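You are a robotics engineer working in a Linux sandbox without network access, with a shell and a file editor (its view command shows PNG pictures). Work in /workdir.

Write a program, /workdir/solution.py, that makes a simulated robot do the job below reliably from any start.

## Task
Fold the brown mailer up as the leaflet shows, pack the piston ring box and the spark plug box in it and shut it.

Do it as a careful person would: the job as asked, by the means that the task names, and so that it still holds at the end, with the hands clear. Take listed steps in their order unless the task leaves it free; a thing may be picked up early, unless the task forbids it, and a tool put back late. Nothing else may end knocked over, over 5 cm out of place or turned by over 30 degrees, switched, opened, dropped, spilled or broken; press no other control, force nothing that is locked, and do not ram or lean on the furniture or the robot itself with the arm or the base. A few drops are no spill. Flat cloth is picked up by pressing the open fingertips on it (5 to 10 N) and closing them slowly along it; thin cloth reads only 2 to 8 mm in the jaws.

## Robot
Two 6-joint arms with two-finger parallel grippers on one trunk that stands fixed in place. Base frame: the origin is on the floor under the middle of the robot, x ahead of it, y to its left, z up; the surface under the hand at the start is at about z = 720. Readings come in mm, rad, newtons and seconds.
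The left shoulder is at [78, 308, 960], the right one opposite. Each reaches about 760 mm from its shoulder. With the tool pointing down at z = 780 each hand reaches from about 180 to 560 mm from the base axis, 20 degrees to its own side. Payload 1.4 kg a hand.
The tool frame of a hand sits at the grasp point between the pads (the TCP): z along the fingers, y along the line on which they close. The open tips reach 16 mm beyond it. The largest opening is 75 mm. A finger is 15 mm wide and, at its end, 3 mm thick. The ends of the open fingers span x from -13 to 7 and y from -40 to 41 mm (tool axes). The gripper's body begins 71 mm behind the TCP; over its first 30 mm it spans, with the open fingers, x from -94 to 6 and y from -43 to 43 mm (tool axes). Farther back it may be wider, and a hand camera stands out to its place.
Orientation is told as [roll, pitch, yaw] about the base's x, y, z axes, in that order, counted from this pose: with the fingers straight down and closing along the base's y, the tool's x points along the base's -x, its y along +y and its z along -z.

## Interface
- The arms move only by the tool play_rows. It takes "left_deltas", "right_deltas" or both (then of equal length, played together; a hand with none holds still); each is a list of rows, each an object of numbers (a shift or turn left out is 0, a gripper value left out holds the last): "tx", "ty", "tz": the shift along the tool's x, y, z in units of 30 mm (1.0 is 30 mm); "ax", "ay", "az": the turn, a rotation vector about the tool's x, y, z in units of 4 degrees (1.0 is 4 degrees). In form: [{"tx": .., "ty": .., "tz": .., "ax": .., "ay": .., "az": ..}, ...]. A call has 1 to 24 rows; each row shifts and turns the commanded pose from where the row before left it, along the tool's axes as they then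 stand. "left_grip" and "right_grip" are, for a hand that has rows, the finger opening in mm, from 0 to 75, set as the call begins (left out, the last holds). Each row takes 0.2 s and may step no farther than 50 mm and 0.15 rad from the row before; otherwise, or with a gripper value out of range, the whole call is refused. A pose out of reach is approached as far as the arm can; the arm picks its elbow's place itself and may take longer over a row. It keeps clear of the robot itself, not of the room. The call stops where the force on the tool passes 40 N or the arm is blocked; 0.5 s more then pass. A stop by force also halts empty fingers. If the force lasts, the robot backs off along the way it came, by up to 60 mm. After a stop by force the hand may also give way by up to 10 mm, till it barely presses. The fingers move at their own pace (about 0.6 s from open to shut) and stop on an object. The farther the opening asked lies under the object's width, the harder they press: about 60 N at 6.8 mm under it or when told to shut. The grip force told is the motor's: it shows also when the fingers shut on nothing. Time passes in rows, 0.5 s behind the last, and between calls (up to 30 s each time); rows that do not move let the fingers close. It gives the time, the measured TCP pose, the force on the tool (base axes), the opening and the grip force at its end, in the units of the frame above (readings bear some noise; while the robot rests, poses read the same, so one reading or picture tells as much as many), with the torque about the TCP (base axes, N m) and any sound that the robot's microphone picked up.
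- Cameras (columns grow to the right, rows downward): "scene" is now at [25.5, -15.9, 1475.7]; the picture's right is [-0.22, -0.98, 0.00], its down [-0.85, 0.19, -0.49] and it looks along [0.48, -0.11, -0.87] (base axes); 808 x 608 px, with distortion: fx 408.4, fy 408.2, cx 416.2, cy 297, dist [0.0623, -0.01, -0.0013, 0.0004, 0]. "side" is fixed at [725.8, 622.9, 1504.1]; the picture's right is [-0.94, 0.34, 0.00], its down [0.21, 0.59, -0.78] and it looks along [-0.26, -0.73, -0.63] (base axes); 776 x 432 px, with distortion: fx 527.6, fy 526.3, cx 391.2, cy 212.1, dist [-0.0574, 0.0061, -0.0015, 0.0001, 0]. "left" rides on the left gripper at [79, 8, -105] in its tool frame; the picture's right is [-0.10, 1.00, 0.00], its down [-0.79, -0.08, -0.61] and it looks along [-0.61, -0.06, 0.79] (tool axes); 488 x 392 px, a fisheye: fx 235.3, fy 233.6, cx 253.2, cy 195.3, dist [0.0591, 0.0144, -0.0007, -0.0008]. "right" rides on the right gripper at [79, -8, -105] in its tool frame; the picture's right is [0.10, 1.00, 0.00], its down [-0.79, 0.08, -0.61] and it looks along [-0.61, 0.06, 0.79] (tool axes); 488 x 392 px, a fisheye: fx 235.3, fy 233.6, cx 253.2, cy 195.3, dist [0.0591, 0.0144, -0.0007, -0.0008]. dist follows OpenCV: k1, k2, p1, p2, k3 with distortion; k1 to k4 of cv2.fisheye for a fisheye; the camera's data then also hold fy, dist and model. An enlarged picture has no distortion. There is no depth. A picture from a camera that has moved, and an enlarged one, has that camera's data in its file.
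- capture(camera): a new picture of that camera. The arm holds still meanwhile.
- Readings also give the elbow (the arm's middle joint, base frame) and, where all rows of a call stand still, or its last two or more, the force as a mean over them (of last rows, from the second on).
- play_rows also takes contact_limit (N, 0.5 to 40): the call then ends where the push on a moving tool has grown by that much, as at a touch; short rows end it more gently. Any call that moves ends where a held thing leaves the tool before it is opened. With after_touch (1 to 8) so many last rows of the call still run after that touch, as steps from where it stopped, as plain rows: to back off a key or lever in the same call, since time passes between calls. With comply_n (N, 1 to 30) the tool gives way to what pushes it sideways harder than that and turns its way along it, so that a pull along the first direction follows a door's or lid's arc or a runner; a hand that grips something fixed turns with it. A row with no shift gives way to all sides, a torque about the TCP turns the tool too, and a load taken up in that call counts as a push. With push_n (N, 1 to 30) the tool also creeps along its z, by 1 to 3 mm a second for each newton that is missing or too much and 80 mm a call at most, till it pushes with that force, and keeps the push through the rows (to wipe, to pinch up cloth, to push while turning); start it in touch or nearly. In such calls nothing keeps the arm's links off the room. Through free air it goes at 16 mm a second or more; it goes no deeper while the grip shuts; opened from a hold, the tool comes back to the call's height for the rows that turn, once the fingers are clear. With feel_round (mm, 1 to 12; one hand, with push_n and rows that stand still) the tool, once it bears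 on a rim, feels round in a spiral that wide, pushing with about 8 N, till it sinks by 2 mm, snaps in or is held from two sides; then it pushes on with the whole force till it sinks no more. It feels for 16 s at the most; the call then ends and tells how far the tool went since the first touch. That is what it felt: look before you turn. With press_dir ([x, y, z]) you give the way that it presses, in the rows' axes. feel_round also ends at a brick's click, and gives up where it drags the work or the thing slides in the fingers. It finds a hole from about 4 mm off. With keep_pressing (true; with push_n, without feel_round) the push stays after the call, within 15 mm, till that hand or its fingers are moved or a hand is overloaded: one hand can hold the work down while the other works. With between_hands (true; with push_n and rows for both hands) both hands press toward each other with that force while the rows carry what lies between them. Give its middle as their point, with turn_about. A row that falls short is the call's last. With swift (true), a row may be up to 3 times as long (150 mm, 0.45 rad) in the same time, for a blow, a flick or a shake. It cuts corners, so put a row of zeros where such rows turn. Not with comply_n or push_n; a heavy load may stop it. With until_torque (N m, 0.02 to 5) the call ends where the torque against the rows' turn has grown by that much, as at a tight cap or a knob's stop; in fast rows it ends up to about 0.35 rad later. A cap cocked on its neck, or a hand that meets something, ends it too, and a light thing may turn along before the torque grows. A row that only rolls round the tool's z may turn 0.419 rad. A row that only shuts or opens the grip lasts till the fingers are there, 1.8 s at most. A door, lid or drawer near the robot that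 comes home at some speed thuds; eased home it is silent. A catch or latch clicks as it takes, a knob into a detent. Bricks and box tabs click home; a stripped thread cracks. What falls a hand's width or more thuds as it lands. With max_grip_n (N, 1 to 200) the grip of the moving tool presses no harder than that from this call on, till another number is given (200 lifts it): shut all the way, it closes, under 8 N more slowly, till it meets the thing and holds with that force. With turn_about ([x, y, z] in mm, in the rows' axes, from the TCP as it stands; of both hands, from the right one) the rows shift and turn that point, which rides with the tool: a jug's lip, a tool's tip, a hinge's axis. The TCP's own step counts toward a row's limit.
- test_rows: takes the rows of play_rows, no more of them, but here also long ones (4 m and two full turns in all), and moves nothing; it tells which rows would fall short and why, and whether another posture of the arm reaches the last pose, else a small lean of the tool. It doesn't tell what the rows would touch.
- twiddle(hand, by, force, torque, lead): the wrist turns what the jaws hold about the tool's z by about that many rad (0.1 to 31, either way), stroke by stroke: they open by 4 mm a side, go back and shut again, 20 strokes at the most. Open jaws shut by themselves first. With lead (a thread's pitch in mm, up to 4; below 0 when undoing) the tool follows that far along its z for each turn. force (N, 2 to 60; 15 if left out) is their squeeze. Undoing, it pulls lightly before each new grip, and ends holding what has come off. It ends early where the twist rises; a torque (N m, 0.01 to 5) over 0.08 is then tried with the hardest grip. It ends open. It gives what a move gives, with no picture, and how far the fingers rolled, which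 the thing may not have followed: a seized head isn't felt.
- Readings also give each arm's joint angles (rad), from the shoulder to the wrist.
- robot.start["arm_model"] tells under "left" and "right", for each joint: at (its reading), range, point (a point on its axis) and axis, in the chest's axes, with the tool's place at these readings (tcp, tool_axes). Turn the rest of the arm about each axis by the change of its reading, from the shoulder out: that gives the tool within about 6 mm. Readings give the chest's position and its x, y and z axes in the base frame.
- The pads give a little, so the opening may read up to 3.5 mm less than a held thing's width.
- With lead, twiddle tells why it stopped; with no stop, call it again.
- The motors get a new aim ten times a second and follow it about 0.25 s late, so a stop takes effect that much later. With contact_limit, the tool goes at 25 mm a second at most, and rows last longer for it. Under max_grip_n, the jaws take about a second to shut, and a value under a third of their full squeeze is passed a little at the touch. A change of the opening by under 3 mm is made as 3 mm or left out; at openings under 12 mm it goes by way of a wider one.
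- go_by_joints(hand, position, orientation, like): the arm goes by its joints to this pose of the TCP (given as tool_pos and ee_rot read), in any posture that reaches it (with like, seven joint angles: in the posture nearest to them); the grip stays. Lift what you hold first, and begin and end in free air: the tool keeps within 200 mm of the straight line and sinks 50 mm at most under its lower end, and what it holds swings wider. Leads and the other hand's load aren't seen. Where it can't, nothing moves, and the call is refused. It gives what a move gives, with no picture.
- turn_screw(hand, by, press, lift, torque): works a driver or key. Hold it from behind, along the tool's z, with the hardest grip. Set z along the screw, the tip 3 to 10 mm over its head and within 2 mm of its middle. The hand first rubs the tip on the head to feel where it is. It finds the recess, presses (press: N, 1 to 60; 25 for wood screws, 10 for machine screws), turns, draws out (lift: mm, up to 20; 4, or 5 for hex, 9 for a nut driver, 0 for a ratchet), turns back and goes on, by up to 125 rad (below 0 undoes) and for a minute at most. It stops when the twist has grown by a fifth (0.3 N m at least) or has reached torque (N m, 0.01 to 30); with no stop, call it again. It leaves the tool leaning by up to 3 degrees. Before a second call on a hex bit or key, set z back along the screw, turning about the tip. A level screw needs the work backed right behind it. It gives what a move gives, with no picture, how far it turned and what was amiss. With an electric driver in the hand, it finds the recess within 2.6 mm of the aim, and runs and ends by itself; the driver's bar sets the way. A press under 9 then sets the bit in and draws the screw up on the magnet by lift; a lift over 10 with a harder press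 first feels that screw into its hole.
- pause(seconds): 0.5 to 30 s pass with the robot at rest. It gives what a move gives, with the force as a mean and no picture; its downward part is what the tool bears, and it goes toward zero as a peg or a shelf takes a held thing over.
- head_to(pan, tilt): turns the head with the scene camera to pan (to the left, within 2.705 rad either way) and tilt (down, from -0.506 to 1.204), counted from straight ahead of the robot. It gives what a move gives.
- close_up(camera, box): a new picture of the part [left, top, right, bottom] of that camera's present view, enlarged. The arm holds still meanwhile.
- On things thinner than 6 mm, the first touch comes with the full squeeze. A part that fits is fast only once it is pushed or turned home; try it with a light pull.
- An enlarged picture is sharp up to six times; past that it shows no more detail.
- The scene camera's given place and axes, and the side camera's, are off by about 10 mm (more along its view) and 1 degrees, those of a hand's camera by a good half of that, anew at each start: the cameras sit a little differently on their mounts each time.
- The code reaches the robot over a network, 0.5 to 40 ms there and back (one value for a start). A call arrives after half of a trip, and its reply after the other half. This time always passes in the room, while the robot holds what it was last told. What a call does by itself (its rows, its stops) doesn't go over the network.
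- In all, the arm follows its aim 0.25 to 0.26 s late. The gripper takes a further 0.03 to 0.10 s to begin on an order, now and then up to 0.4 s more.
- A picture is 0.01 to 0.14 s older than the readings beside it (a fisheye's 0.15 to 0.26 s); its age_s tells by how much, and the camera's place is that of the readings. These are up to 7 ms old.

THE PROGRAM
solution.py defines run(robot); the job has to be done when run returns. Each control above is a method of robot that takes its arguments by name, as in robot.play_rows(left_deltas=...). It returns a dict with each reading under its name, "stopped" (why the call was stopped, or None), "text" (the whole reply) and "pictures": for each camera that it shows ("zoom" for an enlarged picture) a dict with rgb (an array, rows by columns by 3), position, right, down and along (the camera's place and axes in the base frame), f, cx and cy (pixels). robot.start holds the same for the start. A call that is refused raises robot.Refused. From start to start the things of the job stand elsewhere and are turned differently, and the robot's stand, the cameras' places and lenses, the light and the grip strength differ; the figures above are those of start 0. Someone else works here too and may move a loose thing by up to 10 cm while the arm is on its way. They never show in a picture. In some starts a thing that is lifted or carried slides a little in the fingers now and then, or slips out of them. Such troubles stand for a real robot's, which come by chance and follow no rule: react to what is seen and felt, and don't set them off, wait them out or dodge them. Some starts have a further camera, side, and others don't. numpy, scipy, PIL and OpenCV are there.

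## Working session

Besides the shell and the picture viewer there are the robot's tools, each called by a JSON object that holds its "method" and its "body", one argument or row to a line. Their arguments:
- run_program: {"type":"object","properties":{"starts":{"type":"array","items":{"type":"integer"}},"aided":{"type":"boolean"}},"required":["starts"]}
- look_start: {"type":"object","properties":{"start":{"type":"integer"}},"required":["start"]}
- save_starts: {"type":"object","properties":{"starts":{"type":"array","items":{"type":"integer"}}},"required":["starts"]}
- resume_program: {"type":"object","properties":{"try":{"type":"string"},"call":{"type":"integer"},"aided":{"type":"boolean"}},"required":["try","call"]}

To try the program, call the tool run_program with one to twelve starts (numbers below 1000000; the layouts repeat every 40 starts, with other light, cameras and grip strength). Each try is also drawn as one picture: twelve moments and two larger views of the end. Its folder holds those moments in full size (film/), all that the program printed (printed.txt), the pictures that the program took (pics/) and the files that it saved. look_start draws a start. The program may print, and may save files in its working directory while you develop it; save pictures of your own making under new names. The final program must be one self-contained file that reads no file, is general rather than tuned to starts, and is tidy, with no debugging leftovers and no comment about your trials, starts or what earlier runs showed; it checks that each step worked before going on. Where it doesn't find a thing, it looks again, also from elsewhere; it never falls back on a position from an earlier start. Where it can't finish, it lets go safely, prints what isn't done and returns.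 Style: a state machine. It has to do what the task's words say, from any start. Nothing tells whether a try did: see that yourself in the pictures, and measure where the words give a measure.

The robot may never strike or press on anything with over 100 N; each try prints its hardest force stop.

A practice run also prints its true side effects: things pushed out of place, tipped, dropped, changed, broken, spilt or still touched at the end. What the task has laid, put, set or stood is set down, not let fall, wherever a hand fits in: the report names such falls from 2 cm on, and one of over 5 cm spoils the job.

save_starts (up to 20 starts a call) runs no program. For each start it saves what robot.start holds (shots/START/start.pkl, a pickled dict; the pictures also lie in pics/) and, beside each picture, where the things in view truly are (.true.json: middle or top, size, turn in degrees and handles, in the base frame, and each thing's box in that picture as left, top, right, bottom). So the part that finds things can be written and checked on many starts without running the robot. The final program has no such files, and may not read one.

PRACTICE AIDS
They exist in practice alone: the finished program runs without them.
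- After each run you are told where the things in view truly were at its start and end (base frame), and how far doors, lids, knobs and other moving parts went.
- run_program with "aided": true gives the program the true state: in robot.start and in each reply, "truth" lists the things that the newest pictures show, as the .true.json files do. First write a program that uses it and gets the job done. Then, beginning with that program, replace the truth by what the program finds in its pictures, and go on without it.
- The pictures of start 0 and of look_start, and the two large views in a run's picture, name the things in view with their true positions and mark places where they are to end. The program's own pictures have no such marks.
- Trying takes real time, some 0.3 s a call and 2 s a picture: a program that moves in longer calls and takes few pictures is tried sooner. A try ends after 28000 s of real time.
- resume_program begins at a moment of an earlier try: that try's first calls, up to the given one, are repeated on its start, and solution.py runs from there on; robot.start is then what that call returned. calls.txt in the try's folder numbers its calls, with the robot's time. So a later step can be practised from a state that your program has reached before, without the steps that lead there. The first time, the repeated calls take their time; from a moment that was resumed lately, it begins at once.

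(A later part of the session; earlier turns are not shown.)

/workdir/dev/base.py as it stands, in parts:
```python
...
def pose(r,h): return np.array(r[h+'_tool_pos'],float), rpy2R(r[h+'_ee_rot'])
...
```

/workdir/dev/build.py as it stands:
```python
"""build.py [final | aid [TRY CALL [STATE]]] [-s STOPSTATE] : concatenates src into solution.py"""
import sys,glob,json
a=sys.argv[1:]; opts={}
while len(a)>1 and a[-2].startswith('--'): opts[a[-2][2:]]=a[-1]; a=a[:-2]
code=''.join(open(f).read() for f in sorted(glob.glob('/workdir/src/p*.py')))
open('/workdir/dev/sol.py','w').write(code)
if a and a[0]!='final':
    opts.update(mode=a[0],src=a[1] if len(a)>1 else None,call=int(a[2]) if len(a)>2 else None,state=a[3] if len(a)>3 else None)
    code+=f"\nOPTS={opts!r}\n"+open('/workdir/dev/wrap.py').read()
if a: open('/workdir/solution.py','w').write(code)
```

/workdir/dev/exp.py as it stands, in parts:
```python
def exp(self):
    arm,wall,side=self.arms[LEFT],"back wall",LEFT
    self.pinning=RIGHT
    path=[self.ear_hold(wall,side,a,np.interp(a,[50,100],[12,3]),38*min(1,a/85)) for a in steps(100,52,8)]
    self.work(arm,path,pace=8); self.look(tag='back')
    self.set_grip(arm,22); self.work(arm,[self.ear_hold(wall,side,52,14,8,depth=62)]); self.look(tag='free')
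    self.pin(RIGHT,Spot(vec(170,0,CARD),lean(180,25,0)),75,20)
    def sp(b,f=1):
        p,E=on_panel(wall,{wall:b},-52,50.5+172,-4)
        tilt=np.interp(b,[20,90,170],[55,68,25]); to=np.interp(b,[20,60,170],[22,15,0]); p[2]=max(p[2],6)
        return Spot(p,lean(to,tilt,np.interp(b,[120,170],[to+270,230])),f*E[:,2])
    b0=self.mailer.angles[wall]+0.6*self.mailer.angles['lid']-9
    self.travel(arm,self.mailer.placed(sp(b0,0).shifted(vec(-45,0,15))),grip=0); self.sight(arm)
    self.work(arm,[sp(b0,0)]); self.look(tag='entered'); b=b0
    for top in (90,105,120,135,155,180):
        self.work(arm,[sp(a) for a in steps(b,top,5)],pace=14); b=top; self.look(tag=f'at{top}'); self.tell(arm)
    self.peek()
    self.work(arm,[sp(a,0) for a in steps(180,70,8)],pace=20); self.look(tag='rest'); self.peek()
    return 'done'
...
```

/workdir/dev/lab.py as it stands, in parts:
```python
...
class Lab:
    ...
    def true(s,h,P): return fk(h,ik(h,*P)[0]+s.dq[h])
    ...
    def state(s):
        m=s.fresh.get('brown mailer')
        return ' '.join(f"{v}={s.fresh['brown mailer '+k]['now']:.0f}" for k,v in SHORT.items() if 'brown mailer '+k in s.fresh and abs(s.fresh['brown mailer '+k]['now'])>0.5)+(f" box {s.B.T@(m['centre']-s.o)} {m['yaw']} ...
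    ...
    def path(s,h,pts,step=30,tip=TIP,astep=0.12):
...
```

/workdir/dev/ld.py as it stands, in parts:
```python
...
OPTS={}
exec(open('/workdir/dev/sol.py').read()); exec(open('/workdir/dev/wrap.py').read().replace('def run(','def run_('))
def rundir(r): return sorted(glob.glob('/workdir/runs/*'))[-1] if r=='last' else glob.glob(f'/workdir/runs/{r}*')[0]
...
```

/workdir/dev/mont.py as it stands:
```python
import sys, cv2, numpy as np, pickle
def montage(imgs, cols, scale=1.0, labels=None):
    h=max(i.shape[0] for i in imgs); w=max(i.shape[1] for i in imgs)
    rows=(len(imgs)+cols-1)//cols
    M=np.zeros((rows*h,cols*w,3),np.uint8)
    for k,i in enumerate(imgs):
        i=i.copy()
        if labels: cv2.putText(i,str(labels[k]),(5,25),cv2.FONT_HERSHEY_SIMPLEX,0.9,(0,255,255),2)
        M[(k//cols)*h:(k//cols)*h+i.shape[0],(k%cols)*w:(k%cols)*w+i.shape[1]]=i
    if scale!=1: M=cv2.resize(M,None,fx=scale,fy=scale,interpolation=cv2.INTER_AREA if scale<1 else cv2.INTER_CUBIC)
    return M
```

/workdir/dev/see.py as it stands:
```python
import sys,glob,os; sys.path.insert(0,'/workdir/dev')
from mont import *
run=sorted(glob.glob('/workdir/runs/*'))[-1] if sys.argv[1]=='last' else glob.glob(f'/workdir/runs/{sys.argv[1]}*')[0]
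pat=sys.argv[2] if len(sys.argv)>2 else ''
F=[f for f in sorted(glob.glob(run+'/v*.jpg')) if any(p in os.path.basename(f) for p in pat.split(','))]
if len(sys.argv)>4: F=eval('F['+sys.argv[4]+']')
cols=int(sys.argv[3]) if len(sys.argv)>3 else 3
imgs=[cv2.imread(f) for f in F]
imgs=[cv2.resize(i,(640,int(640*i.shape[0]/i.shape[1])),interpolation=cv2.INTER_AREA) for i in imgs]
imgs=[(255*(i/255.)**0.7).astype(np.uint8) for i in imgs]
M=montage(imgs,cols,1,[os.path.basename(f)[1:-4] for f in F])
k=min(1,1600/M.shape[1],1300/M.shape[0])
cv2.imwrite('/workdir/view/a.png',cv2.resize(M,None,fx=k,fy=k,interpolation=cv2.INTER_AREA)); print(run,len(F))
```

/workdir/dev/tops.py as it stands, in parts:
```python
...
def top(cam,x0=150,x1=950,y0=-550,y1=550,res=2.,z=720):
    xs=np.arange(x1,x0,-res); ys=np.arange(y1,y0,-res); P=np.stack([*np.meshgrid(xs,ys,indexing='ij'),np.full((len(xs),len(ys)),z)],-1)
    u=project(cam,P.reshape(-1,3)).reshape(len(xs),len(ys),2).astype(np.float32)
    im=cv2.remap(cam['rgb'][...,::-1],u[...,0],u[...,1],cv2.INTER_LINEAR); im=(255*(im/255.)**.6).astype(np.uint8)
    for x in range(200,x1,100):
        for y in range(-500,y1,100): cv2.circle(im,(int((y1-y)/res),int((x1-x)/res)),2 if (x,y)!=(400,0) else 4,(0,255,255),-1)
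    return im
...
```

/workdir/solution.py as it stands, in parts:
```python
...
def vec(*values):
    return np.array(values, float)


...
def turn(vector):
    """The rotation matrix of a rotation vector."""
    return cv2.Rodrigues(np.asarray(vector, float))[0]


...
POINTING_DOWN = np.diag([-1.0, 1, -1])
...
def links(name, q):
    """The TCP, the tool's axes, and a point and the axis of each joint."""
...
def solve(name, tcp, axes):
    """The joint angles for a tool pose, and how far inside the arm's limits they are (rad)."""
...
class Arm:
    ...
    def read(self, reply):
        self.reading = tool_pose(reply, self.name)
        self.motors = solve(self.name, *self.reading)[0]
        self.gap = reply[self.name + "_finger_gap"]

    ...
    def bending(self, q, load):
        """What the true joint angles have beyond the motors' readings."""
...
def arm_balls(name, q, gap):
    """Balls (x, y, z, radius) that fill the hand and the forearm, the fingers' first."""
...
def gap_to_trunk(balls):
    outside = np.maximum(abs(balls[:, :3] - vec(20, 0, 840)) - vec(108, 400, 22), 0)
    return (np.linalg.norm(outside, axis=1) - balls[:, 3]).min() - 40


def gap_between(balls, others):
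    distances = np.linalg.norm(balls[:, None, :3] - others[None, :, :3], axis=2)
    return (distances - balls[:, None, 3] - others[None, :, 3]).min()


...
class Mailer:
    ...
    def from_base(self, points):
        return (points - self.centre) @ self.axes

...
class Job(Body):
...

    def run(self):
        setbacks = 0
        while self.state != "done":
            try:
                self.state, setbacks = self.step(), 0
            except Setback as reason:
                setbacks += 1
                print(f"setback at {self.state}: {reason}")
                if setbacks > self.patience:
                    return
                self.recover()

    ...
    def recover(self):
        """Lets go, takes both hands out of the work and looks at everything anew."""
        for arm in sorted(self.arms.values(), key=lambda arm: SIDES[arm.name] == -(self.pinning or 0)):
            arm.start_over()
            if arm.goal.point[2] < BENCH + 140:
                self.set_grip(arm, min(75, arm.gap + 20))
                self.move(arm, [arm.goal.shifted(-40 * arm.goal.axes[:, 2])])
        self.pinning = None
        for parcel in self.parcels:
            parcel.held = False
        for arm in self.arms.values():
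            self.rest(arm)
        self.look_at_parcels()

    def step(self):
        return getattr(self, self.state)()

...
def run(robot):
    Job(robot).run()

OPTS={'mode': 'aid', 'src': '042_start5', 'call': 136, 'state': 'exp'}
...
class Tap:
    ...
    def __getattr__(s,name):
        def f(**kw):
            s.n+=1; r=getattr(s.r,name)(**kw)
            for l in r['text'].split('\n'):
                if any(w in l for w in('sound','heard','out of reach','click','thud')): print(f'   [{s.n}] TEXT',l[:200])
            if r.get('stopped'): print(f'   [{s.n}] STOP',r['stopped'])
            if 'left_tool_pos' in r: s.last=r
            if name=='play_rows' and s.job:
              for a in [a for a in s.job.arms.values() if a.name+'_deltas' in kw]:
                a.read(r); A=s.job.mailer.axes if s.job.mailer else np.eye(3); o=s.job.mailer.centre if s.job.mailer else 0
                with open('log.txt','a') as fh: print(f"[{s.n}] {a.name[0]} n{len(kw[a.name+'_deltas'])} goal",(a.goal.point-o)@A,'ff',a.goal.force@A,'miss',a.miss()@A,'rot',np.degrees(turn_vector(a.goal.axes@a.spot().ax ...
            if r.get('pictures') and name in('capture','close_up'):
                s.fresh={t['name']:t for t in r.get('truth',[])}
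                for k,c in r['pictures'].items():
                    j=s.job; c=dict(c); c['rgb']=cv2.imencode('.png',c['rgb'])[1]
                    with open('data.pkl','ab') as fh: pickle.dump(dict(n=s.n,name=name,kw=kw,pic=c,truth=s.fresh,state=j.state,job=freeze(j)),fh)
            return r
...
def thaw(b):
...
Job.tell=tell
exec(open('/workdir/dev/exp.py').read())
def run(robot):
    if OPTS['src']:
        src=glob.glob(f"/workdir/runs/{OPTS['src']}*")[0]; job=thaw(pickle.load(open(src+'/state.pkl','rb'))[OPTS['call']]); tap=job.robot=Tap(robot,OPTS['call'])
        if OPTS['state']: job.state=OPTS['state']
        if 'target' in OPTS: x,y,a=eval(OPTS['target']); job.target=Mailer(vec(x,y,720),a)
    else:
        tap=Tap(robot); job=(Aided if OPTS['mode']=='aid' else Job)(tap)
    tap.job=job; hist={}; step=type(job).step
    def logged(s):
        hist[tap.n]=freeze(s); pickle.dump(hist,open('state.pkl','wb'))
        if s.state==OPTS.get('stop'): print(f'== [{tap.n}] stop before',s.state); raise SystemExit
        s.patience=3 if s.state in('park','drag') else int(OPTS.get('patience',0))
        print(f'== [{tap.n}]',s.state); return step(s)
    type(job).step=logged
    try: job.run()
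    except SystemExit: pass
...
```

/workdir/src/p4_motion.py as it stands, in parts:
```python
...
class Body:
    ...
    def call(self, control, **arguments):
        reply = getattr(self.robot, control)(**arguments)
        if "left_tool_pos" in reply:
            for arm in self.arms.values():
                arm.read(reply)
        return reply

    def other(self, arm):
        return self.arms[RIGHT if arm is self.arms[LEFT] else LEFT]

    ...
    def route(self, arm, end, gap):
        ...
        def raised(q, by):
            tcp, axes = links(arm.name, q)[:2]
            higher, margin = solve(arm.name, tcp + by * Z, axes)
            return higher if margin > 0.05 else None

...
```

{"method": "resume_program", "body": {
  "try": "042_start5",
  "call": 136,
  "aided": true
}}

```text
start 5: the program crashed; ended at 221 s after 11 calls; force stops 0; side effects: spares mailer right inner is still touched; picture: runs/045_start5/film.png
truly, at the start (base frame, mm): brown mailer middle [341.0, -71.0, 721.0], turned -121.0 degrees; piston ring box middle [530.0, 145.0, 728.0], turned -90.0 degrees; brown mailer inside top [344.0, -73.0, 723.0], turned -121.0 degrees; spark plug box middle [362.0, 154.0, 730.0], turned 167.0 degrees; brown mailer right back ear middle [353.0, -201.0, 721.0], turned to 0.0 degrees (shut 90.0, open 0.0); brown mailer right lid wing middle [426.0, -236.0, 721.0], turned to 0.0 degrees (shut 90.0, open 0.0); brown mailer back wall middle [409.0, -113.0, 721.0], turned to -0.0 degrees (shut 90.0, open 0.0); brown mailer lid middle [476.0, -154.0, 721.0], turned to -0.0 degrees (shut 90.0, open 0.0); brown mailer right outer wall middle [280.0, -170.0, 721.0], turned to -0.0 degrees (shut 90.0, open 0.0); brown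 mailer right wall top middle [263.0, -198.0, 721.0], turned to -0.0 degrees (shut 90.0, open 0.0); brown mailer right inner wall middle [247.0, -225.0, 721.0], turned to -0.0 degrees (shut 90.0, open 0.0); brown mailer tuck flap middle [540.0, -193.0, 721.0], turned to -0.0 degrees (shut 90.0, open 0.0); lapping stick middle [350.0, -370.0, 729.0], turned -127.0 degrees; brown mailer left inner wall middle [435.0, 83.0, 721.0], turned to -0.0 degrees (shut 90.0, open 0.0); brown mailer left lid wing middle [526.0, -72.0, 721.0], turned to 0.0 degrees (shut 90.0, open 0.0); brown mailer left back ear middle [462.0, -23.0, 721.0], turned to 0.0 degrees (shut 90.0, open 0.0)
truly, at the end (base frame, mm): brown mailer middle [383.0, 21.0, 722.0], turned -103.0 degrees; piston ring box middle [602.0, 379.0, 728.0], turned 9.0 degrees; brown mailer inside top [387.0, 20.0, 723.0], turned -103.0 degrees; spark plug box middle [613.0, 285.0, 730.0], turned 175.0 degrees; brown mailer right inner wall middle [343.0, -155.0, 721.0], turned to 0.1 degrees (shut 90.0, open 0.0); brown mailer right wall top middle [350.0, -124.0, 721.0], turned to -0.1 degrees (shut 90.0, open 0.0); brown mailer right outer wall middle [358.0, -92.0, 721.0], turned to -0.0 degrees (shut 90.0, open 0.0); brown mailer right back ear middle [427.0, -96.0, 743.0], turned to -1.3 degrees (shut 90.0, open 0.0); brown mailer right front ear middle [283.0, -64.0, 722.0], turned to 1.4 degrees (shut 90.0, open 0.0); brown mailer right lid wing middle [479.0, -99.0, 804.0], turned to 0.0 degrees (shut 90.0, open 0.0); brown mailer left inner wall middle [422.0, 197.0, 722.0], turned to 0.1 degrees (shut 90.0, open 0.0); brown mailer left wall top middle [415.0, 166.0, 722.0], turned to -0.1 degrees (shut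 90.0, open 0.0); brown mailer back wall middle [450.0, 6.0, 744.0], turned to 50.6 degrees (shut 90.0, open 0.0); brown mailer left lid wing middle [521.0, 88.0, 804.0], turned to -1.4 degrees (shut 90.0, open 0.0); brown mailer front wall middle [305.0, 38.0, 722.0], turned to 0.1 degrees (shut 90.0, open 0.0); brown mailer left back ear middle [467.0, 108.0, 747.0], turned to 15.7 degrees (shut 90.0, open 0.0)
truly, parts that move: brown mailer right back ear turns from 90 (shut) to 0 (open) degrees: 0 at the start, -1.7 to 0 on the way, -1.3 at the end; brown mailer right lid wing turns from 90 (shut) to 0 (open) degrees: 0 at the start, 0 to 0 on the way, 0 at the end; brown mailer back wall turns from 90 (shut) to 0 (open) degrees: -0 at the start, -0 to 104.5 on the way, 50.6 at the end; brown mailer lid turns from 90 (shut) to 0 (open) degrees: -0 at the start, -1.3 to -0 on the way, -1.3 at the end; brown mailer right outer wall turns from 90 (shut) to 0 (open) degrees: -0 at the start, -0 to 3.1 on the way, -0 at the end; brown mailer right wall top turns from 90 (shut) to 0 (open) degrees: -0 at the start, -0.1 to 0.7 on the way, -0.1 at the end; brown mailer right inner wall turns from 90 (shut) to 0 (open) degrees: -0 at the start, -0 to 0.1 on the way, 0.1 at the end; brown mailer tuck flap turns from 90 (shut) to 0 (open) degrees: -0 at the start, -0 to -0 on the way, -0 at the end
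== [136] exp
[138] LOOK back box 383,22,0 -103 t0 | B=54 lbe=13
[141] LOOK free box 383,22,0 -103 t0 | B=51 lbe=16
[145] SIGHT r corr [-2.6 -7.1  0.9] inl 149 / 224
   [147] pin r goal [170.    0.    2.8] miss [-0.2 -1.2 -2.2] F [ 0.4  0.1 24.8] gap 74.9
Traceback (most recent call last):
  File "solution.py", line 1025, in run
    try: job.run()
         ~~~~~~~^^
  File "solution.py", line 585, in run
    self.state, setbacks = self.step(), 0
                           ~~~~~~~~~^^
  File "solution.py", line 1023, in logged
    print(f'== [{tap.n}]',s.state); return step(s)
                                           ~~~~^^^
  File "solution.py", line 610, in step
    return getattr(self, self.state)()
           ~~~~~~~~~~~~~~~~~~~~~~~~~^^
  File "<string>", line 13, in exp
  File "solution.py", line 540, in travel
    self.play(arm, arm.swing(path[:-1]) + [arm.step_to(spot)], grip=grip)
                             ~~~~^^^^^
TypeError: 'NoneType' object is not subscriptable
```

```bash
cd /workdir; python3 - <<'E'
s=open('src/p4_motion.py').read()
s=s.replace("return higher if margin > 0.05 else None","return higher if margin > 0.05 or by == 0 else None")
open('src/p4_motion.py','w').write(s)
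s=open('dev/exp.py').read()
s=s.replace("[22,15,0]","[35,25,0]")
open('dev/exp.py','w').write(s)
E
cat > dev/dry.py <<'E'
"""dry.py : runs the resumed dev build against a perfect robot that sees nothing new; prints reach and clearance per call"""
import sys; sys.path.insert(0,'/workdir/dev')
src=open('/workdir/solution.py').read(); exec(src.replace('def run(','def run_('))
job=thaw(pickle.load(open(glob.glob(f"/workdir/runs/{OPTS['src']}*")[0]+'/state.pkl','rb'))[OPTS['call']])
if OPTS['state']: job.state=OPTS['state']
V='-v' in sys.argv
class Fake:
    n=OPTS['call']; last={h+'_ft_force':[0,0,0] for h in('left','right')}; gaps={a.name:a.gap for a in job.arms.values()}; pose={a.name:a.sent for a in job.arms.values()}
    def reply(s):
        r={'stopped':None,'text':''}
        for a in job.arms.values():
            q=a.wanted-a.bending(a.wanted,a.load); p,R=links(a.name,q)[:2]
            r.update({a.name+'_tool_pos':p,a.name+'_ee_rot':Rotation.from_matrix(R@POINTING_DOWN).as_euler('xyz'),a.name+'_finger_gap':s.gaps[a.name],a.name+'_ft_force':[0,0,0],a.name+'_grip_force':0})
        return r
    def play_rows(s,**kw):
        s.n+=1
        for a in job.arms.values():
            if a.name+'_grip' in kw: s.gaps[a.name]=kw[a.name+'_grip']
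            if a.name+'_deltas' not in kw: continue
            p,R=s.pose[a.name]; mg=tr=og=999; o=job.other(a); ob=arm_balls(o.name,solve(o.name,*s.pose[o.name])[0],s.gaps[o.name])
            for d in kw[a.name+'_deltas']:
                g=lambda k:d.get(k,0); p=p+R@vec(g('tx'),g('ty'),g('tz'))*30; R=R@turn(np.radians(vec(g('ax'),g('ay'),g('az'))*4))
                q,m=solve(a.name,p,R); b=arm_balls(a.name,q,s.gaps[a.name]); mg=min(mg,m); tr=min(tr,gap_to_trunk(b)); og=min(og,gap_between(b,ob))
            s.pose[a.name]=p,R; b=arm_balls(a.name,a.wanted,s.gaps[a.name]); z=(b[18:,2]-b[18:,3]).min()-720
            if V or mg<.1 or tr<10 or og<15 or z<8: print(f"  [{s.n}] {a.name[0]} n{len(kw[a.name+'_deltas'])} reach {mg:.2f} trunk {tr:.0f} other {og:.0f} z {z:.0f}",job.mailer.from_base(a.goal.point))
        return s.reply()
    def __getattr__(s,k): return lambda **kw: s.reply()
job.robot=Fake()
for k in('look','peek','sight','tipcam','look_at_parcels','tell'): setattr(type(job),k,lambda *a,**k:None)
t=time.time()
while job.state not in('done',OPTS.get('stop')): print('==',job.state); job.state=job.step()
print('dry ok',job.robot.n-OPTS['call'],'calls',round(time.time()-t,1),'s')
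E
python3 - <<'E'
s=open('/workdir/dev/exp.py').read()
s=s.replace("b0=self.mailer.angles[wall]+0.6*self.mailer.angles['lid']-9","self.mailer.angles[wall]=51; b0=41")
open('/workdir/dev/exp.py','w').write(s)
E
python3 dev/build.py aid 042_start5 136 exp; python3 dev/dry.py
```

```text
== exp
  [137] l n15 reach 0.03 trunk 176 other 83 z 7 [-107.9   63.9   27.1]
  [138] l n2 reach 0.03 trunk 176 other 139 z 7 [-107.9   63.9   27.1]
  [139] l n4 reach 0.11 trunk 185 other 149 z -16 [-142.6   56.2   33.1]
dry ok 18 calls 0.7 s
```

{"method": "resume_program", "body": {
  "try": "042_start5",
  "call": 136,
  "aided": true
}}

```text
start 5: the program ran to its end; ended at 249 s after 33 calls; force stops 0; side effects: spares mailer right inner is still touched; spares mailer right dust is still touched; picture: runs/046_start5/film.png
truly, at the start (base frame, mm): brown mailer middle [341.0, -71.0, 721.0], turned -121.0 degrees; piston ring box middle [530.0, 145.0, 728.0], turned -90.0 degrees; brown mailer inside top [344.0, -73.0, 723.0], turned -121.0 degrees; spark plug box middle [362.0, 154.0, 730.0], turned 167.0 degrees; brown mailer right back ear middle [353.0, -201.0, 721.0], turned to 0.0 degrees (shut 90.0, open 0.0); brown mailer right lid wing middle [426.0, -236.0, 721.0], turned to 0.0 degrees (shut 90.0, open 0.0); brown mailer back wall middle [409.0, -113.0, 721.0], turned to -0.0 degrees (shut 90.0, open 0.0); brown mailer lid middle [476.0, -154.0, 721.0], turned to -0.0 degrees (shut 90.0, open 0.0); brown mailer right outer wall middle [280.0, -170.0, 721.0], turned to -0.0 degrees (shut 90.0, open 0.0); brown mailer right wall top middle [263.0, -198.0, 721.0], turned to -0.0 degrees (shut 90.0, open 0.0); brown mailer right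 inner wall middle [247.0, -225.0, 721.0], turned to -0.0 degrees (shut 90.0, open 0.0); brown mailer tuck flap middle [540.0, -193.0, 721.0], turned to -0.0 degrees (shut 90.0, open 0.0); lapping stick middle [350.0, -370.0, 729.0], turned -127.0 degrees; brown mailer left inner wall middle [435.0, 83.0, 721.0], turned to -0.0 degrees (shut 90.0, open 0.0); brown mailer left lid wing middle [526.0, -72.0, 721.0], turned to 0.0 degrees (shut 90.0, open 0.0); brown mailer left back ear middle [462.0, -23.0, 721.0], turned to 0.0 degrees (shut 90.0, open 0.0)
truly, at the end (base frame, mm): brown mailer middle [383.0, 21.0, 721.0], turned -103.0 degrees; piston ring box middle [602.0, 379.0, 728.0], turned 9.0 degrees; brown mailer inside top [386.0, 20.0, 723.0], turned -103.0 degrees; spark plug box middle [613.0, 285.0, 730.0], turned 175.0 degrees; brown mailer right inner wall middle [343.0, -155.0, 721.0], turned to 0.3 degrees (shut 90.0, open 0.0); brown mailer right wall top middle [350.0, -124.0, 721.0], turned to -0.3 degrees (shut 90.0, open 0.0); brown mailer right outer wall middle [357.0, -92.0, 722.0], turned to 0.0 degrees (shut 90.0, open 0.0); brown mailer right back ear middle [403.0, -90.0, 749.0], turned to -1.3 degrees (shut 90.0, open 0.0); brown mailer right front ear middle [283.0, -64.0, 722.0], turned to 1.4 degrees (shut 90.0, open 0.0); brown mailer right lid wing middle [364.0, -73.0, 815.0], turned to -10.1 degrees (shut 90.0, open 0.0); brown mailer left lid wing middle [404.0, 115.0, 812.0], turned to -1.4 degrees (shut 90.0, open 0.0); brown mailer lid middle [382.0, 21.0, 812.0], turned to 33.3 degrees (shut 90.0, open 0.0); brown mailer left back ear middle [448.0, 114.0, 749.0], turned to -0.2 degrees (shut 90.0, open 0.0); brown mailer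 back wall middle [425.0, 12.0, 750.0], turned to 104.3 degrees (shut 90.0, open 0.0); brown mailer tuck flap middle [328.0, 33.0, 862.0], turned to 0.5 degrees (shut 90.0, open 0.0); brown mailer front wall middle [305.0, 38.0, 722.0], turned to 0.0 degrees (shut 90.0, open 0.0)
truly, parts that move: brown mailer right back ear turns from 90 (shut) to 0 (open) degrees: 0 at the start, -8.6 to 0 on the way, -1.3 at the end; brown mailer right lid wing turns from 90 (shut) to 0 (open) degrees: 0 at the start, -31 to 0 on the way, -10.1 at the end; brown mailer back wall turns from 90 (shut) to 0 (open) degrees: -0 at the start, -0 to 123.8 on the way, 104.3 at the end; brown mailer lid turns from 90 (shut) to 0 (open) degrees: -0 at the start, -1.3 to 58.5 on the way, 33.3 at the end; brown mailer right outer wall turns from 90 (shut) to 0 (open) degrees: -0 at the start, -1.3 to 3.1 on the way, 0 at the end; brown mailer right wall top turns from 90 (shut) to 0 (open) degrees: -0 at the start, -0.3 to 0.7 on the way, -0.3 at the end; brown mailer right inner wall turns from 90 (shut) to 0 (open) degrees: -0 at the start, -0 to 0.7 on the way, 0.3 at the end; brown mailer tuck flap turns from 90 (shut) to 0 (open) degrees: -0 at the start, -13.6 to 1.2 on the way, 0.5 at the end
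== [136] exp
[138] LOOK back box 383,22,0 -103 t0 | B=54 lbe=13
[141] LOOK free box 383,22,0 -103 t0 | B=51 lbe=16
[145] SIGHT r corr [-2.5 -7.5  1. ] inl 149 / 222
   [147] pin r goal [170.    0.    2.8] miss [-0.7 -1.4 -2.2] F [-0.1 -0.5 25.4] gap 74.8
[149] SIGHT l corr [2.3 1.7 3.2] inl 100 / 110
[151] LOOK entered box 383,21,1 -103 t0 | B=51 lbe=16
[153] LOOK at90 box 383,21,2 -103 t1 | B=84 lid=6 lbe=16 rw=-12
   [153]  l goal [-52.   54.5 173.4] miss [-1.7 -1.2  4.9] F [ 0.4  0.7 -1.1] gap 0.0
[155] LOOK at105 box 383,21,2 -103 t0 | B=97 lid=8 lbe=16 rw=-31
   [155]  l goal [-52.    9.8 168.6] miss [ 2.7 -1.7  6. ] F [-1.8  2.8 -1.2] gap 0.0
[157] LOOK at120 box 383,21,2 -103 t1 | B=112 lid=8 lbe=16 lo=-5 rw=-13
   [157]  l goal [-52.  -32.  152.4] miss [ 0.  -0.1  2.2] F [-0.5  3.1  0.9] gap 0.0
[159] LOOK at135 box 383,21,1 -103 t0 | B=124 lid=10 lbe=3 lo=-5 rw=-28
   [159]  l goal [-52.  -68.3 125.9] miss [-0.2 -3.9 -0.7] F [0.3 2.3 0.3] gap 0.0
[161] LOOK at155 box 383,21,1 -103 t0 | B=124 lid=24 lbe=3 rbe=-3 rw=-12
   [161]  l goal [ -52.  -103.7   77.7] miss [-0.  -4.5  0.4] F [-0.5  0.2  1.7] gap 0.0
[163] LOOK at180 box 383,21,1 -103 t0 | B=124 lid=58 tf=-14 lbe=3 rbe=-8 rw=-12
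   [163]  l goal [ -52.  -121.5    6. ] miss [-0.2 -7.8 -7.9] F [-2.1  1.6 11.8] gap 0.0
[168] LOOK rest box 383,21,0 -103 t0 | B=104 lid=33 rw=-10
```

```bash
cd /workdir; cat runs/043_start5/printed.txt | cut -c1-160; cat runs/043_start5/calls.txt | sed -n '114,160p' | tr '\n' ';'; python3 dev/see.py last at120,at180,rest 3
```

```text
== [114] exp
[116] SIGHT l corr [-3.8 -1.1 -0.6] inl 177 / 203
[119] LOOK at90 box 375,23,0 -98 t0 | lbe=99
   [119]  l goal [-85.4  75.   37. ] miss [-3.1  0.3  0.9] F [-1.2 -0.7  0.2] gap 0.0
[121] LOOK rest box 375,23,0 -98 t0 | lbe=48
[129] LOOK at90 box 375,23,0 -98 t0 | lbe=99
   [129]  l goal [-85.4  75.   37. ] miss [-3.4 -0.9 -1. ] F [-1.1 -1.  -0.9] gap 0.0
[131] LOOK rest box 375,23,0 -98 t0 | lbe=54
[135] LOOK at90 box 375,23,0 -98 t0 | lbe=100
   [135]  l goal [-85.4  75.   37. ] miss [-4.9 -2.9 -5.2] F [-1.5  0.1 -0.3] gap 0.0
[137] LOOK rest box 375,23,0 -98 t0 | lbe=59
[139] LOOK at135 box 375,23,0 -98 t0 | lbe=141
   [139]  l goal [-59.3  75.   28.7] miss [-3.3 -1.7  0.3] F [-1.5 -1.6  0.3] gap 0.0
[141] LOOK rest box 375,23,0 -98 t0 | lbe=72
[143] LOOK at178 box 376,23,0 -98 t0 | lbe=172
   [143]  l goal [-46.8  74.    5.6] miss [-0.4 -2.  -3.9] F [-1.6 -5.6  4.5] gap 0.0
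[145] LOOK rest box 376,23,0 -98 t0 | lbe=90
[147] LOOK pressed box 376,23,0 -98 t0 | lbe=172
   [147]  l goal [-46.8  75.    4.4] miss [-0.7 -1.1 -7.6] F [-0.5 -1.6 14.5] gap 0.0
[149] LOOK rest box 376,23,0 -98 t0 | lbe=98
114 185.1 s close_up;115 187.7 s play_rows;116 187.7 s capture;117 189.7 s play_rows;118 191.8 s play_rows;119 191.8 s close_up;120 193.5 s play_rows;121 193.5 s close_up;122 195.5 s play_rows;123 197.4 s play_rows;124 199.3 s play_rows;125 201.0 s play_rows;126 202.9 s play_rows;127 204.7 s play_rows;128 206.6 s play_rows;129 206.6 s close_up;130 208.3 s play_rows;131 208.3 s close_up;132 210.4 s play_rows;133 240.9 s pause;134 271.4 s pause;135 271.4 s close_up;136 273.2 s play_rows;137 273.2 s close_up;138 275.7 s play_rows;139 275.8 s close_up;140 277.9 s play_rows;141 277.9 s close_up;142 280.9 s play_rows;143 280.9 s close_up;144 283.3 s play_rows;145 283.3 s close_up;146 286.8 s play_rows;147 286.9 s close_up;148 289.8 s play_rows;149 289.8 s close_up;/workdir/runs/046_start5 3
```

View /workdir/view/a.png

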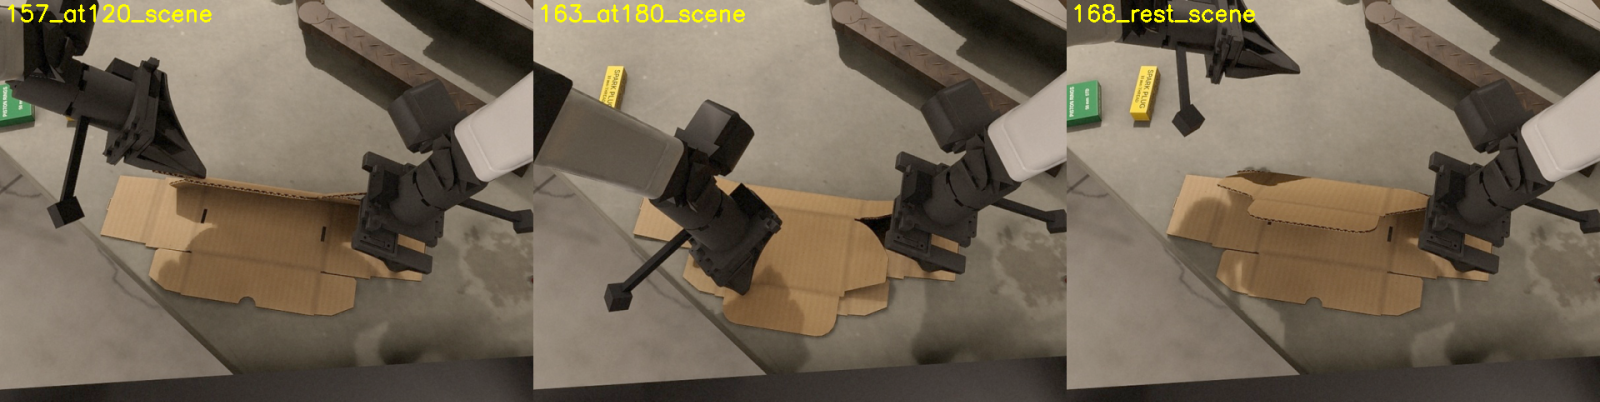

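```bash
cd /workdir
grep -n "" runs/042_start5/printed.txt | sed -n '14,50p' | cut -c1-150; awk -F'|' '{print $1}' runs/042_start5/log.txt | sed -n '28,50p' | cut -c1-150
```

```text
14:left [-180.    -0.     3.8] [ 0.2 -0.1 -1. ]
15:[38] SIGHT l corr [-1.5  1.   2. ] inl 262 / 326
16:right [102.   77.    3.8] [ 0.2  0.1 -1. ]
17:[40] SIGHT r corr [-10.4  11.9   6.2] inl 314 / 353
18:   [47] dragged l goal [-262.7  -89.     3.8] miss [ 0.5 -3.6 -2.9] F [1.6 4.1 6.8] gap 0.0
19:   [47] dragged r goal [-60.6 122.2   3.8] miss [22.5 -2.2  7.1] F [ 3.  -1.3  1.8] gap 0.0
20:[51] LOOK  box 370,2,1 -105 t0 | 
21:left [-180.     0.     3.8] [ 0.2 -0.1 -1. ]
22:[53] SIGHT l corr [-0.9  4.5  1.6] inl 262 / 319
23:right [180.   -0.    3.8] [ 0.2  0.1 -1. ]
24:[55] SIGHT r corr [ 1.1 -3.2 -1.7] inl 259 / 311
25:   [63] dragged l goal [-199.   -22.3    3.8] miss [-4.3 -4.7 -4.2] F [2.2 4.7 9.1] gap 0.0
26:   [63] dragged r goal [148.7  70.9   3.8] miss [ 13.7 -28.9   1.9] F [ 0.5 -1.7  0.5] gap 0.0
27:[67] LOOK  box 367,17,1 -103 t0 | 
28:left [-180.    -0.     3.8] [ 0.2 -0.1 -1. ]
29:[69] SIGHT l corr [ 0.3  0.4 -1.2] inl 256 / 313
30:right [180.    0.    3.8] [ 0.2  0.1 -1. ]
31:[71] SIGHT r corr [0.1 0.7 0.5] inl 246 / 312
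32:   [78] dragged l goal [-185.7   -9.     3.8] miss [ 1.4 -3.4 -3. ] F [0.5 4.  8.4] gap 0.0
33:   [78] dragged r goal [165.   72.    3.8] miss [  9.7 -28.1   3.7] F [ 0.5 -0.5  1.4] gap 0.0
34:[82] LOOK  box 369,23,1 -100 t0 | 
35:left [-180.    -0.     3.8] [ 0.2 -0.  -1. ]
36:[84] SIGHT l corr [-1.9 -4.7 -1.3] inl 243 / 310
37:right [180.    0.    3.8] [ 0.2  0.1 -1. ]
38:[86] SIGHT r corr [-0.3  1.1  0.5] inl 274 / 318
39:   [93] dragged l goal [-179.7   -0.2    3.8] miss [-0.  -6.2 -2.9] F [-5.6 -0.6 12. ] gap 0.0
40:   [93] dragged r goal [174.8  62.3   3.8] miss [  5.3 -28.5   3.6] F [ 1.5 -2.8  1.3] gap 0.0
41:[97] LOOK  box 375,23,1 -98 t0 | 
42:== [97] back_wall
43:[100] SIGHT r corr [ 2.2  5.  -0.2] inl 194 / 212
44:   [102] pin r goal [10.  25.   2.8] miss [3.1 3.8 1. ] F [ 1.7 -1.4 16.9] gap 0.0
45:[104] SIGHT l corr [-0.7 -2.1  1. ] inl 226 / 244
46:   [111] lifted l goal [-116.6   75.    31.2] miss [ 1.2 -5.5  3.4] F [-3.7  0.9  1. ] gap 40.3
47:[112] LOOK lifted box 375,23,0 -98 t0 | lbe=40
48:[114] LOOK  box 375,23,0 -98 t0 | lbe=15
49:[116] SIGHT l corr [-3.6 -3.4 -0.7] inl 117 / 153
50:[119] before at [-136.6   79.1    4.2] ff [0. 0. 0.] F [-1.7 -1.   2.3] box 375,23,0 -98 t0 |  lbe=15.4
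[35] l n15 goal [-394.6 -296.6  185. ] ff [0. 0. 0.] miss [-3.3  0.   0.3] rot [-0.4  0.2  0.1] F [-0.9  0.7  0.6] g 75.0 
[37] l n15 goal [-180.    -0.    58.8] ff [0. 0. 0.] miss [-1.8 -0.9 -0.2] rot [-0.   0.4 -0.1] F [-0.5 -1.3 -0.2] g 0.0 
[39] r n12 goal [102.   77.   58.8] ff [0. 0. 0.] miss [-2.6  2.5  2.5] rot [0.4 0.5 0.4] F [ 1.6 -0.5  0.9] g 0.0 
[41] l n4 goal [-180.    -0.    10.8] ff [0. 0. 0.] miss [-2.1  1.7  0.8] rot [ 0.1  0.7 -0.1] F [-0.2 -0.4  0.9] g 0.0 
[42] l n1 goal [-180.    -0.    10.8] ff [0. 0. 0.] miss [0.1 1.2 1.9] rot [ 0.5 -0.   0.2] F [ 1.  -1.5 -0.1] g 0.0 
[43] l n5 goal [-180.    -0.     3.8] ff [ 0.  0. -7.] miss [ 0.3  0.1 -5. ] rot [ 0.4 -0.2  0.2] F [ 0.7 -2.3 12.4] g 0.0 
[44] r n4 goal [102.   77.   10.8] ff [0. 0. 0.] miss [-1.8  1.5  1.8] rot [-0.4  0.5 -0.2] F [-0.2 -0.6  0.7] g 0.0 
[45] r n1 goal [102.   77.   10.8] ff [0. 0. 0.] miss [-0.2  1.1  1.1] rot [0.4 0.3 0.1] F [ 1.5 -1.   0.9] g 0.0 
[46] r n5 goal [102.   77.    3.8] ff [ 0.  0. -7.] miss [0.7 0.4 0.6] rot [ 0.  -0.2  0.3] F [ 0.7 -0.5  8.4] g 0.0 
[47] l n21 goal [-262.7  -89.     3.8] ff [-2.9 -3.9 -7. ] miss [ 0.5 -3.6 -2.9] rot [-0.3 -0.5  0.5] F [1.6 4.1 6.8] g 0.0 
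[47] r n21 goal [-60.6 122.2   3.8] ff [-4.7  0.8 -7. ] miss [22.5 -2.2  7.1] rot [-0.6 -4.9  0.1] F [ 3.  -1.3  1.8] g 0.0 
[48] l n6 goal [-262.7  -89.    43.8] ff [0. 0. 0.] miss [ 2.1 -2.1 -0.9] rot [-0.3 -0.4  0.3] F [-0.3  0.3 -1.1] g 0.0 
[48] r n6 goal [-60.6 122.2  43.8] ff [0. 0. 0.] miss [0.9 5.1 1. ] rot [ 0.9 -0.1  0.1] F [-0.1 -0.3 -0.5] g 0.0 
[49] l n12 goal [-394.6 -296.6  185. ] ff [0. 0. 0.] miss [ 2.9 -1.2 -1.6] rot [ 0.1 -0.7  0.3] F [ 0.4  1.1 -0.6] g 0.0 
[50] r n14 goal [325.4 136.  185. ] ff [0. 0. 0.] miss [-0.1  2.4 -0.6] rot [ 0.2  0.  -0.3] F [-1.1  1.8  0.7] g 0.0 
[52] l n12 goal [-180.     0.    58.8] ff [0. 0. 0.] miss [ 0.6 -2.5  1.4] rot [-0.3 -0.1 -0.1] F [-0.9 -2.6  0.5] g 0.0 
[54] r n14 goal [180.   -0.   58.8] ff [0. 0. 0.] miss [1.  3.7 1.6] rot [ 0.5 -0.2  0.3] F [-0.1  0.2  0.1] g 0.0 
[56] l n4 goal [-180.     0.    10.8] ff [0. 0. 0.] miss [0.3 2.  1.9] rot [ 0.3 -0.1  0.1] F [-0.8  0.2  2.4] g 0.0 
[57] l n1 goal [-180.     0.    10.8] ff [0. 0. 0.] miss [ 0.1 -3.2  1. ] rot [-0.4 -0.1 -0.4] F [-0.1 -0.9 -0.7] g 0.0 
[58] l n1 goal [-180.     0.    10.8] ff [0. 0. 0.] miss [-0.9 -0.1 -1.6] rot [-0.1  0.2  0. ] F [ 0.5 -0.5  0.6] g 0.0 
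[59] l n5 goal [-180.     0.     3.8] ff [ 0.  0. -7.] miss [-1.6  0.2 -5.6] rot [0.1 0.1 0.4] F [ 0.2 -0.1 12.8] g 0.0 
[60] r n4 goal [180.   -0.   10.8] ff [0. 0. 0.] miss [1.4 4.7 0.9] rot [ 0.5 -0.2  0.2] F [ 0.2 -0.3  0.4] g 0.0 
[61] r n1 goal [180.   -0.   10.8] ff [0. 0. 0.] miss [ 1.2 -1.1 -0.5] rot [-0.2 -0.3 -0.1] F [ 0.5 -0.6  0.4] g 0.0 
```

```bash
cd /workdir; cat dev/tops.py; python3 - <<'E'
import json,glob
d=json.load(open('shots/5/pics/000_scene.true.json')) if glob.glob('shots/5/pics/000_scene.true.json') else None
print(glob.glob('shots/5/*'),glob.glob('shots/5/pics/*'))
names=set()
for f in glob.glob('shots/*/pics/*.true.json'):
    d=json.load(open(f)); 
    for t in (d if isinstance(d,list) else d.get('things',[])): names.add(t['name'])
print(names)
E
python3 - <<'E'
import cv2,numpy as np
ims=[cv2.imread(f'/workdir/shots/{s}/pics/000_side.png') for s in (5,0,1,3)]
ims=[cv2.resize(i,(776,432)) for i in ims if i is not None]
while len(ims)<4: ims.append(np.zeros_like(ims[0]))
M=np.vstack([np.hstack(ims[:2]),np.hstack(ims[2:])]); cv2.imwrite('/workdir/view/a.png',(255*(M/255.)**.7).astype(np.uint8))
E
```

```text
import sys,pickle,json; sys.path.insert(0,'/workdir/dev')
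from base import *
from mont import montage
def top(cam,x0=150,x1=950,y0=-550,y1=550,res=2.,z=720):
    xs=np.arange(x1,x0,-res); ys=np.arange(y1,y0,-res); P=np.stack([*np.meshgrid(xs,ys,indexing='ij'),np.full((len(xs),len(ys)),z)],-1)
    u=project(cam,P.reshape(-1,3)).reshape(len(xs),len(ys),2).astype(np.float32)
    im=cv2.remap(cam['rgb'][...,::-1],u[...,0],u[...,1],cv2.INTER_LINEAR); im=(255*(im/255.)**.6).astype(np.uint8)
    for x in range(200,x1,100):
        for y in range(-500,y1,100): cv2.circle(im,(int((y1-y)/res),int((x1-x)/res)),2 if (x,y)!=(400,0) else 4,(0,255,255),-1)
    return im
if __name__=='__main__':
    S=[int(a) for a in sys.argv[1:]]
    cv2.imwrite('/workdir/view/a.png',montage([top(pickle.load(open(f'/workdir/shots/{s}/start.pkl','rb'))['pictures']['scene'],res=2.1) for s in S],3,1,[str(s) for s in S]))
['shots/5/start.pkl', 'shots/5/pics'] ['shots/5/pics/000_scene.png', 'shots/5/pics/000_left.json', 'shots/5/pics/000_left.png', 'shots/5/pics/000_side.true.json', 'shots/5/pics/000_scene.json', 'shots/5/pics/000_scene.true.json', 'shots/5/pics/000_right.true.json', 'shots/5/pics/000_right.png', 'shots/5/pics/000_left.true.json', 'shots/5/pics/000_side.json', 'shots/5/pics/000_right.json', 'shots/5/pics/000_side.png']
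{'brown mailer left lid wing', 'wire brush', 'brown mailer right wall top', 'brown mailer tuck flap', 'brown mailer', 'lapping stick', 'brown mailer right front ear', 'brown mailer right back ear', 'piston', 'brown mailer back wall', 'brown mailer left front ear', 'brown mailer lid', 'brown mailer right lid wing', 'piston ring box', 'spark plug box', 'brown mailer left wall top', 'brown mailer front wall', 'brown mailer inside', 'brown mailer left outer wall', 'brown mailer right inner wall', 'brown mailer right outer wall', 'brown mailer left inner wall', 'brown mailer left back ear', 'spark plug', 'leaflet'}
```

View /workdir/view/a.png

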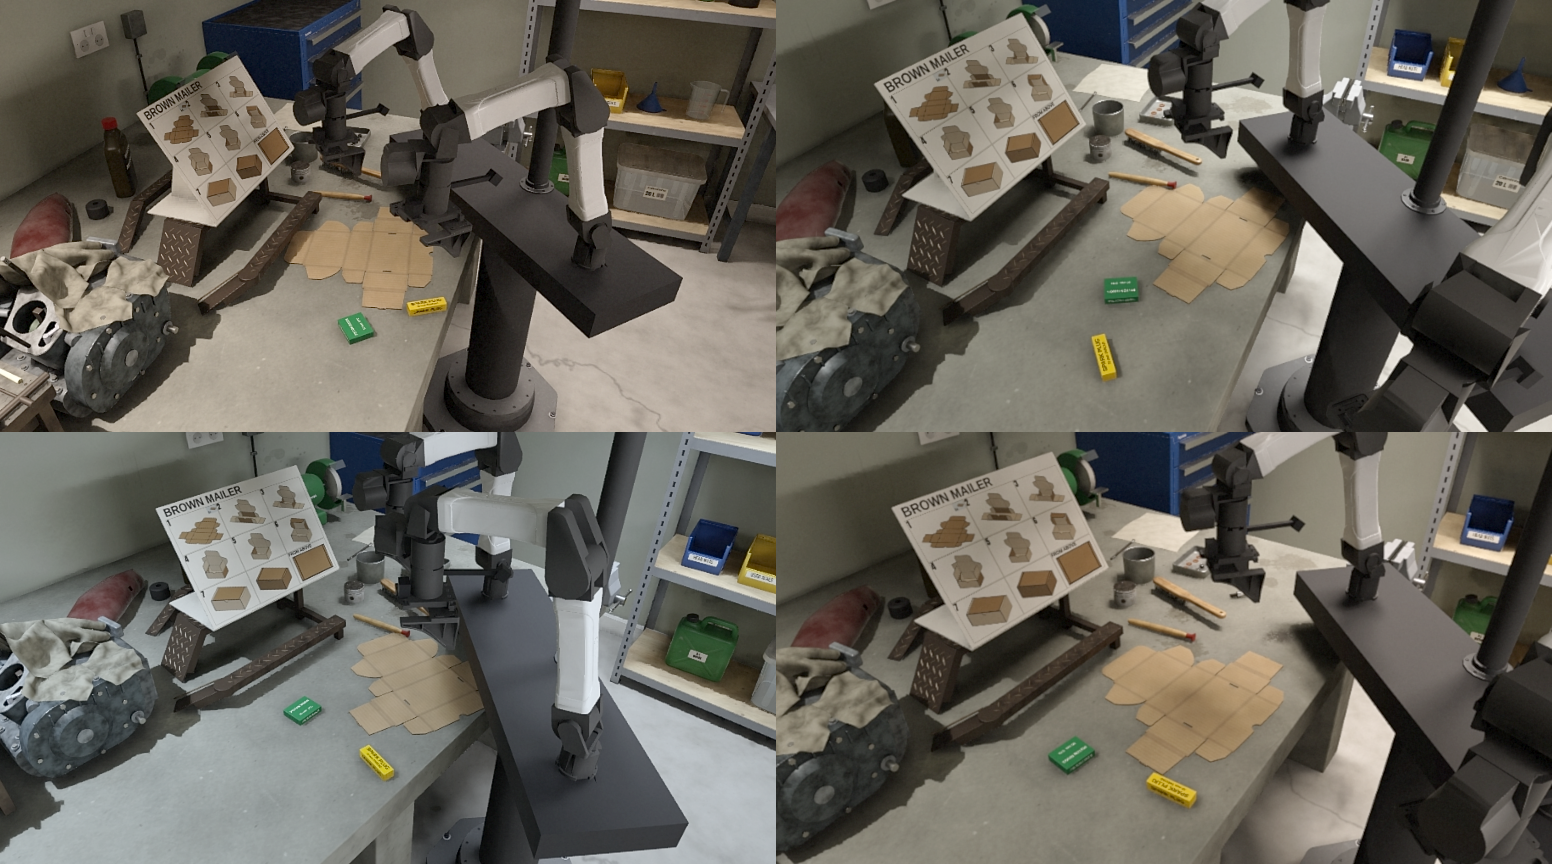

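```bash
cd /workdir; cat > /tmp/t2.py <<'E'
import sys,pickle; sys.path.insert(0,'/workdir/dev')
from tops import *
P=pickle.load(open('/workdir/shots/3/start.pkl','rb'))['pictures']
ims=[top(P[c],x0=250,x1=850,y0=-600,y1=100,res=1.4,z=z) for c in('scene','side') for z in (720,770,790)]
cv2.imwrite('/workdir/view/a.png',montage(ims,3,1,['720','770','790']*2))
E
python3 /tmp/t2.py
```

```text
(no output)
```

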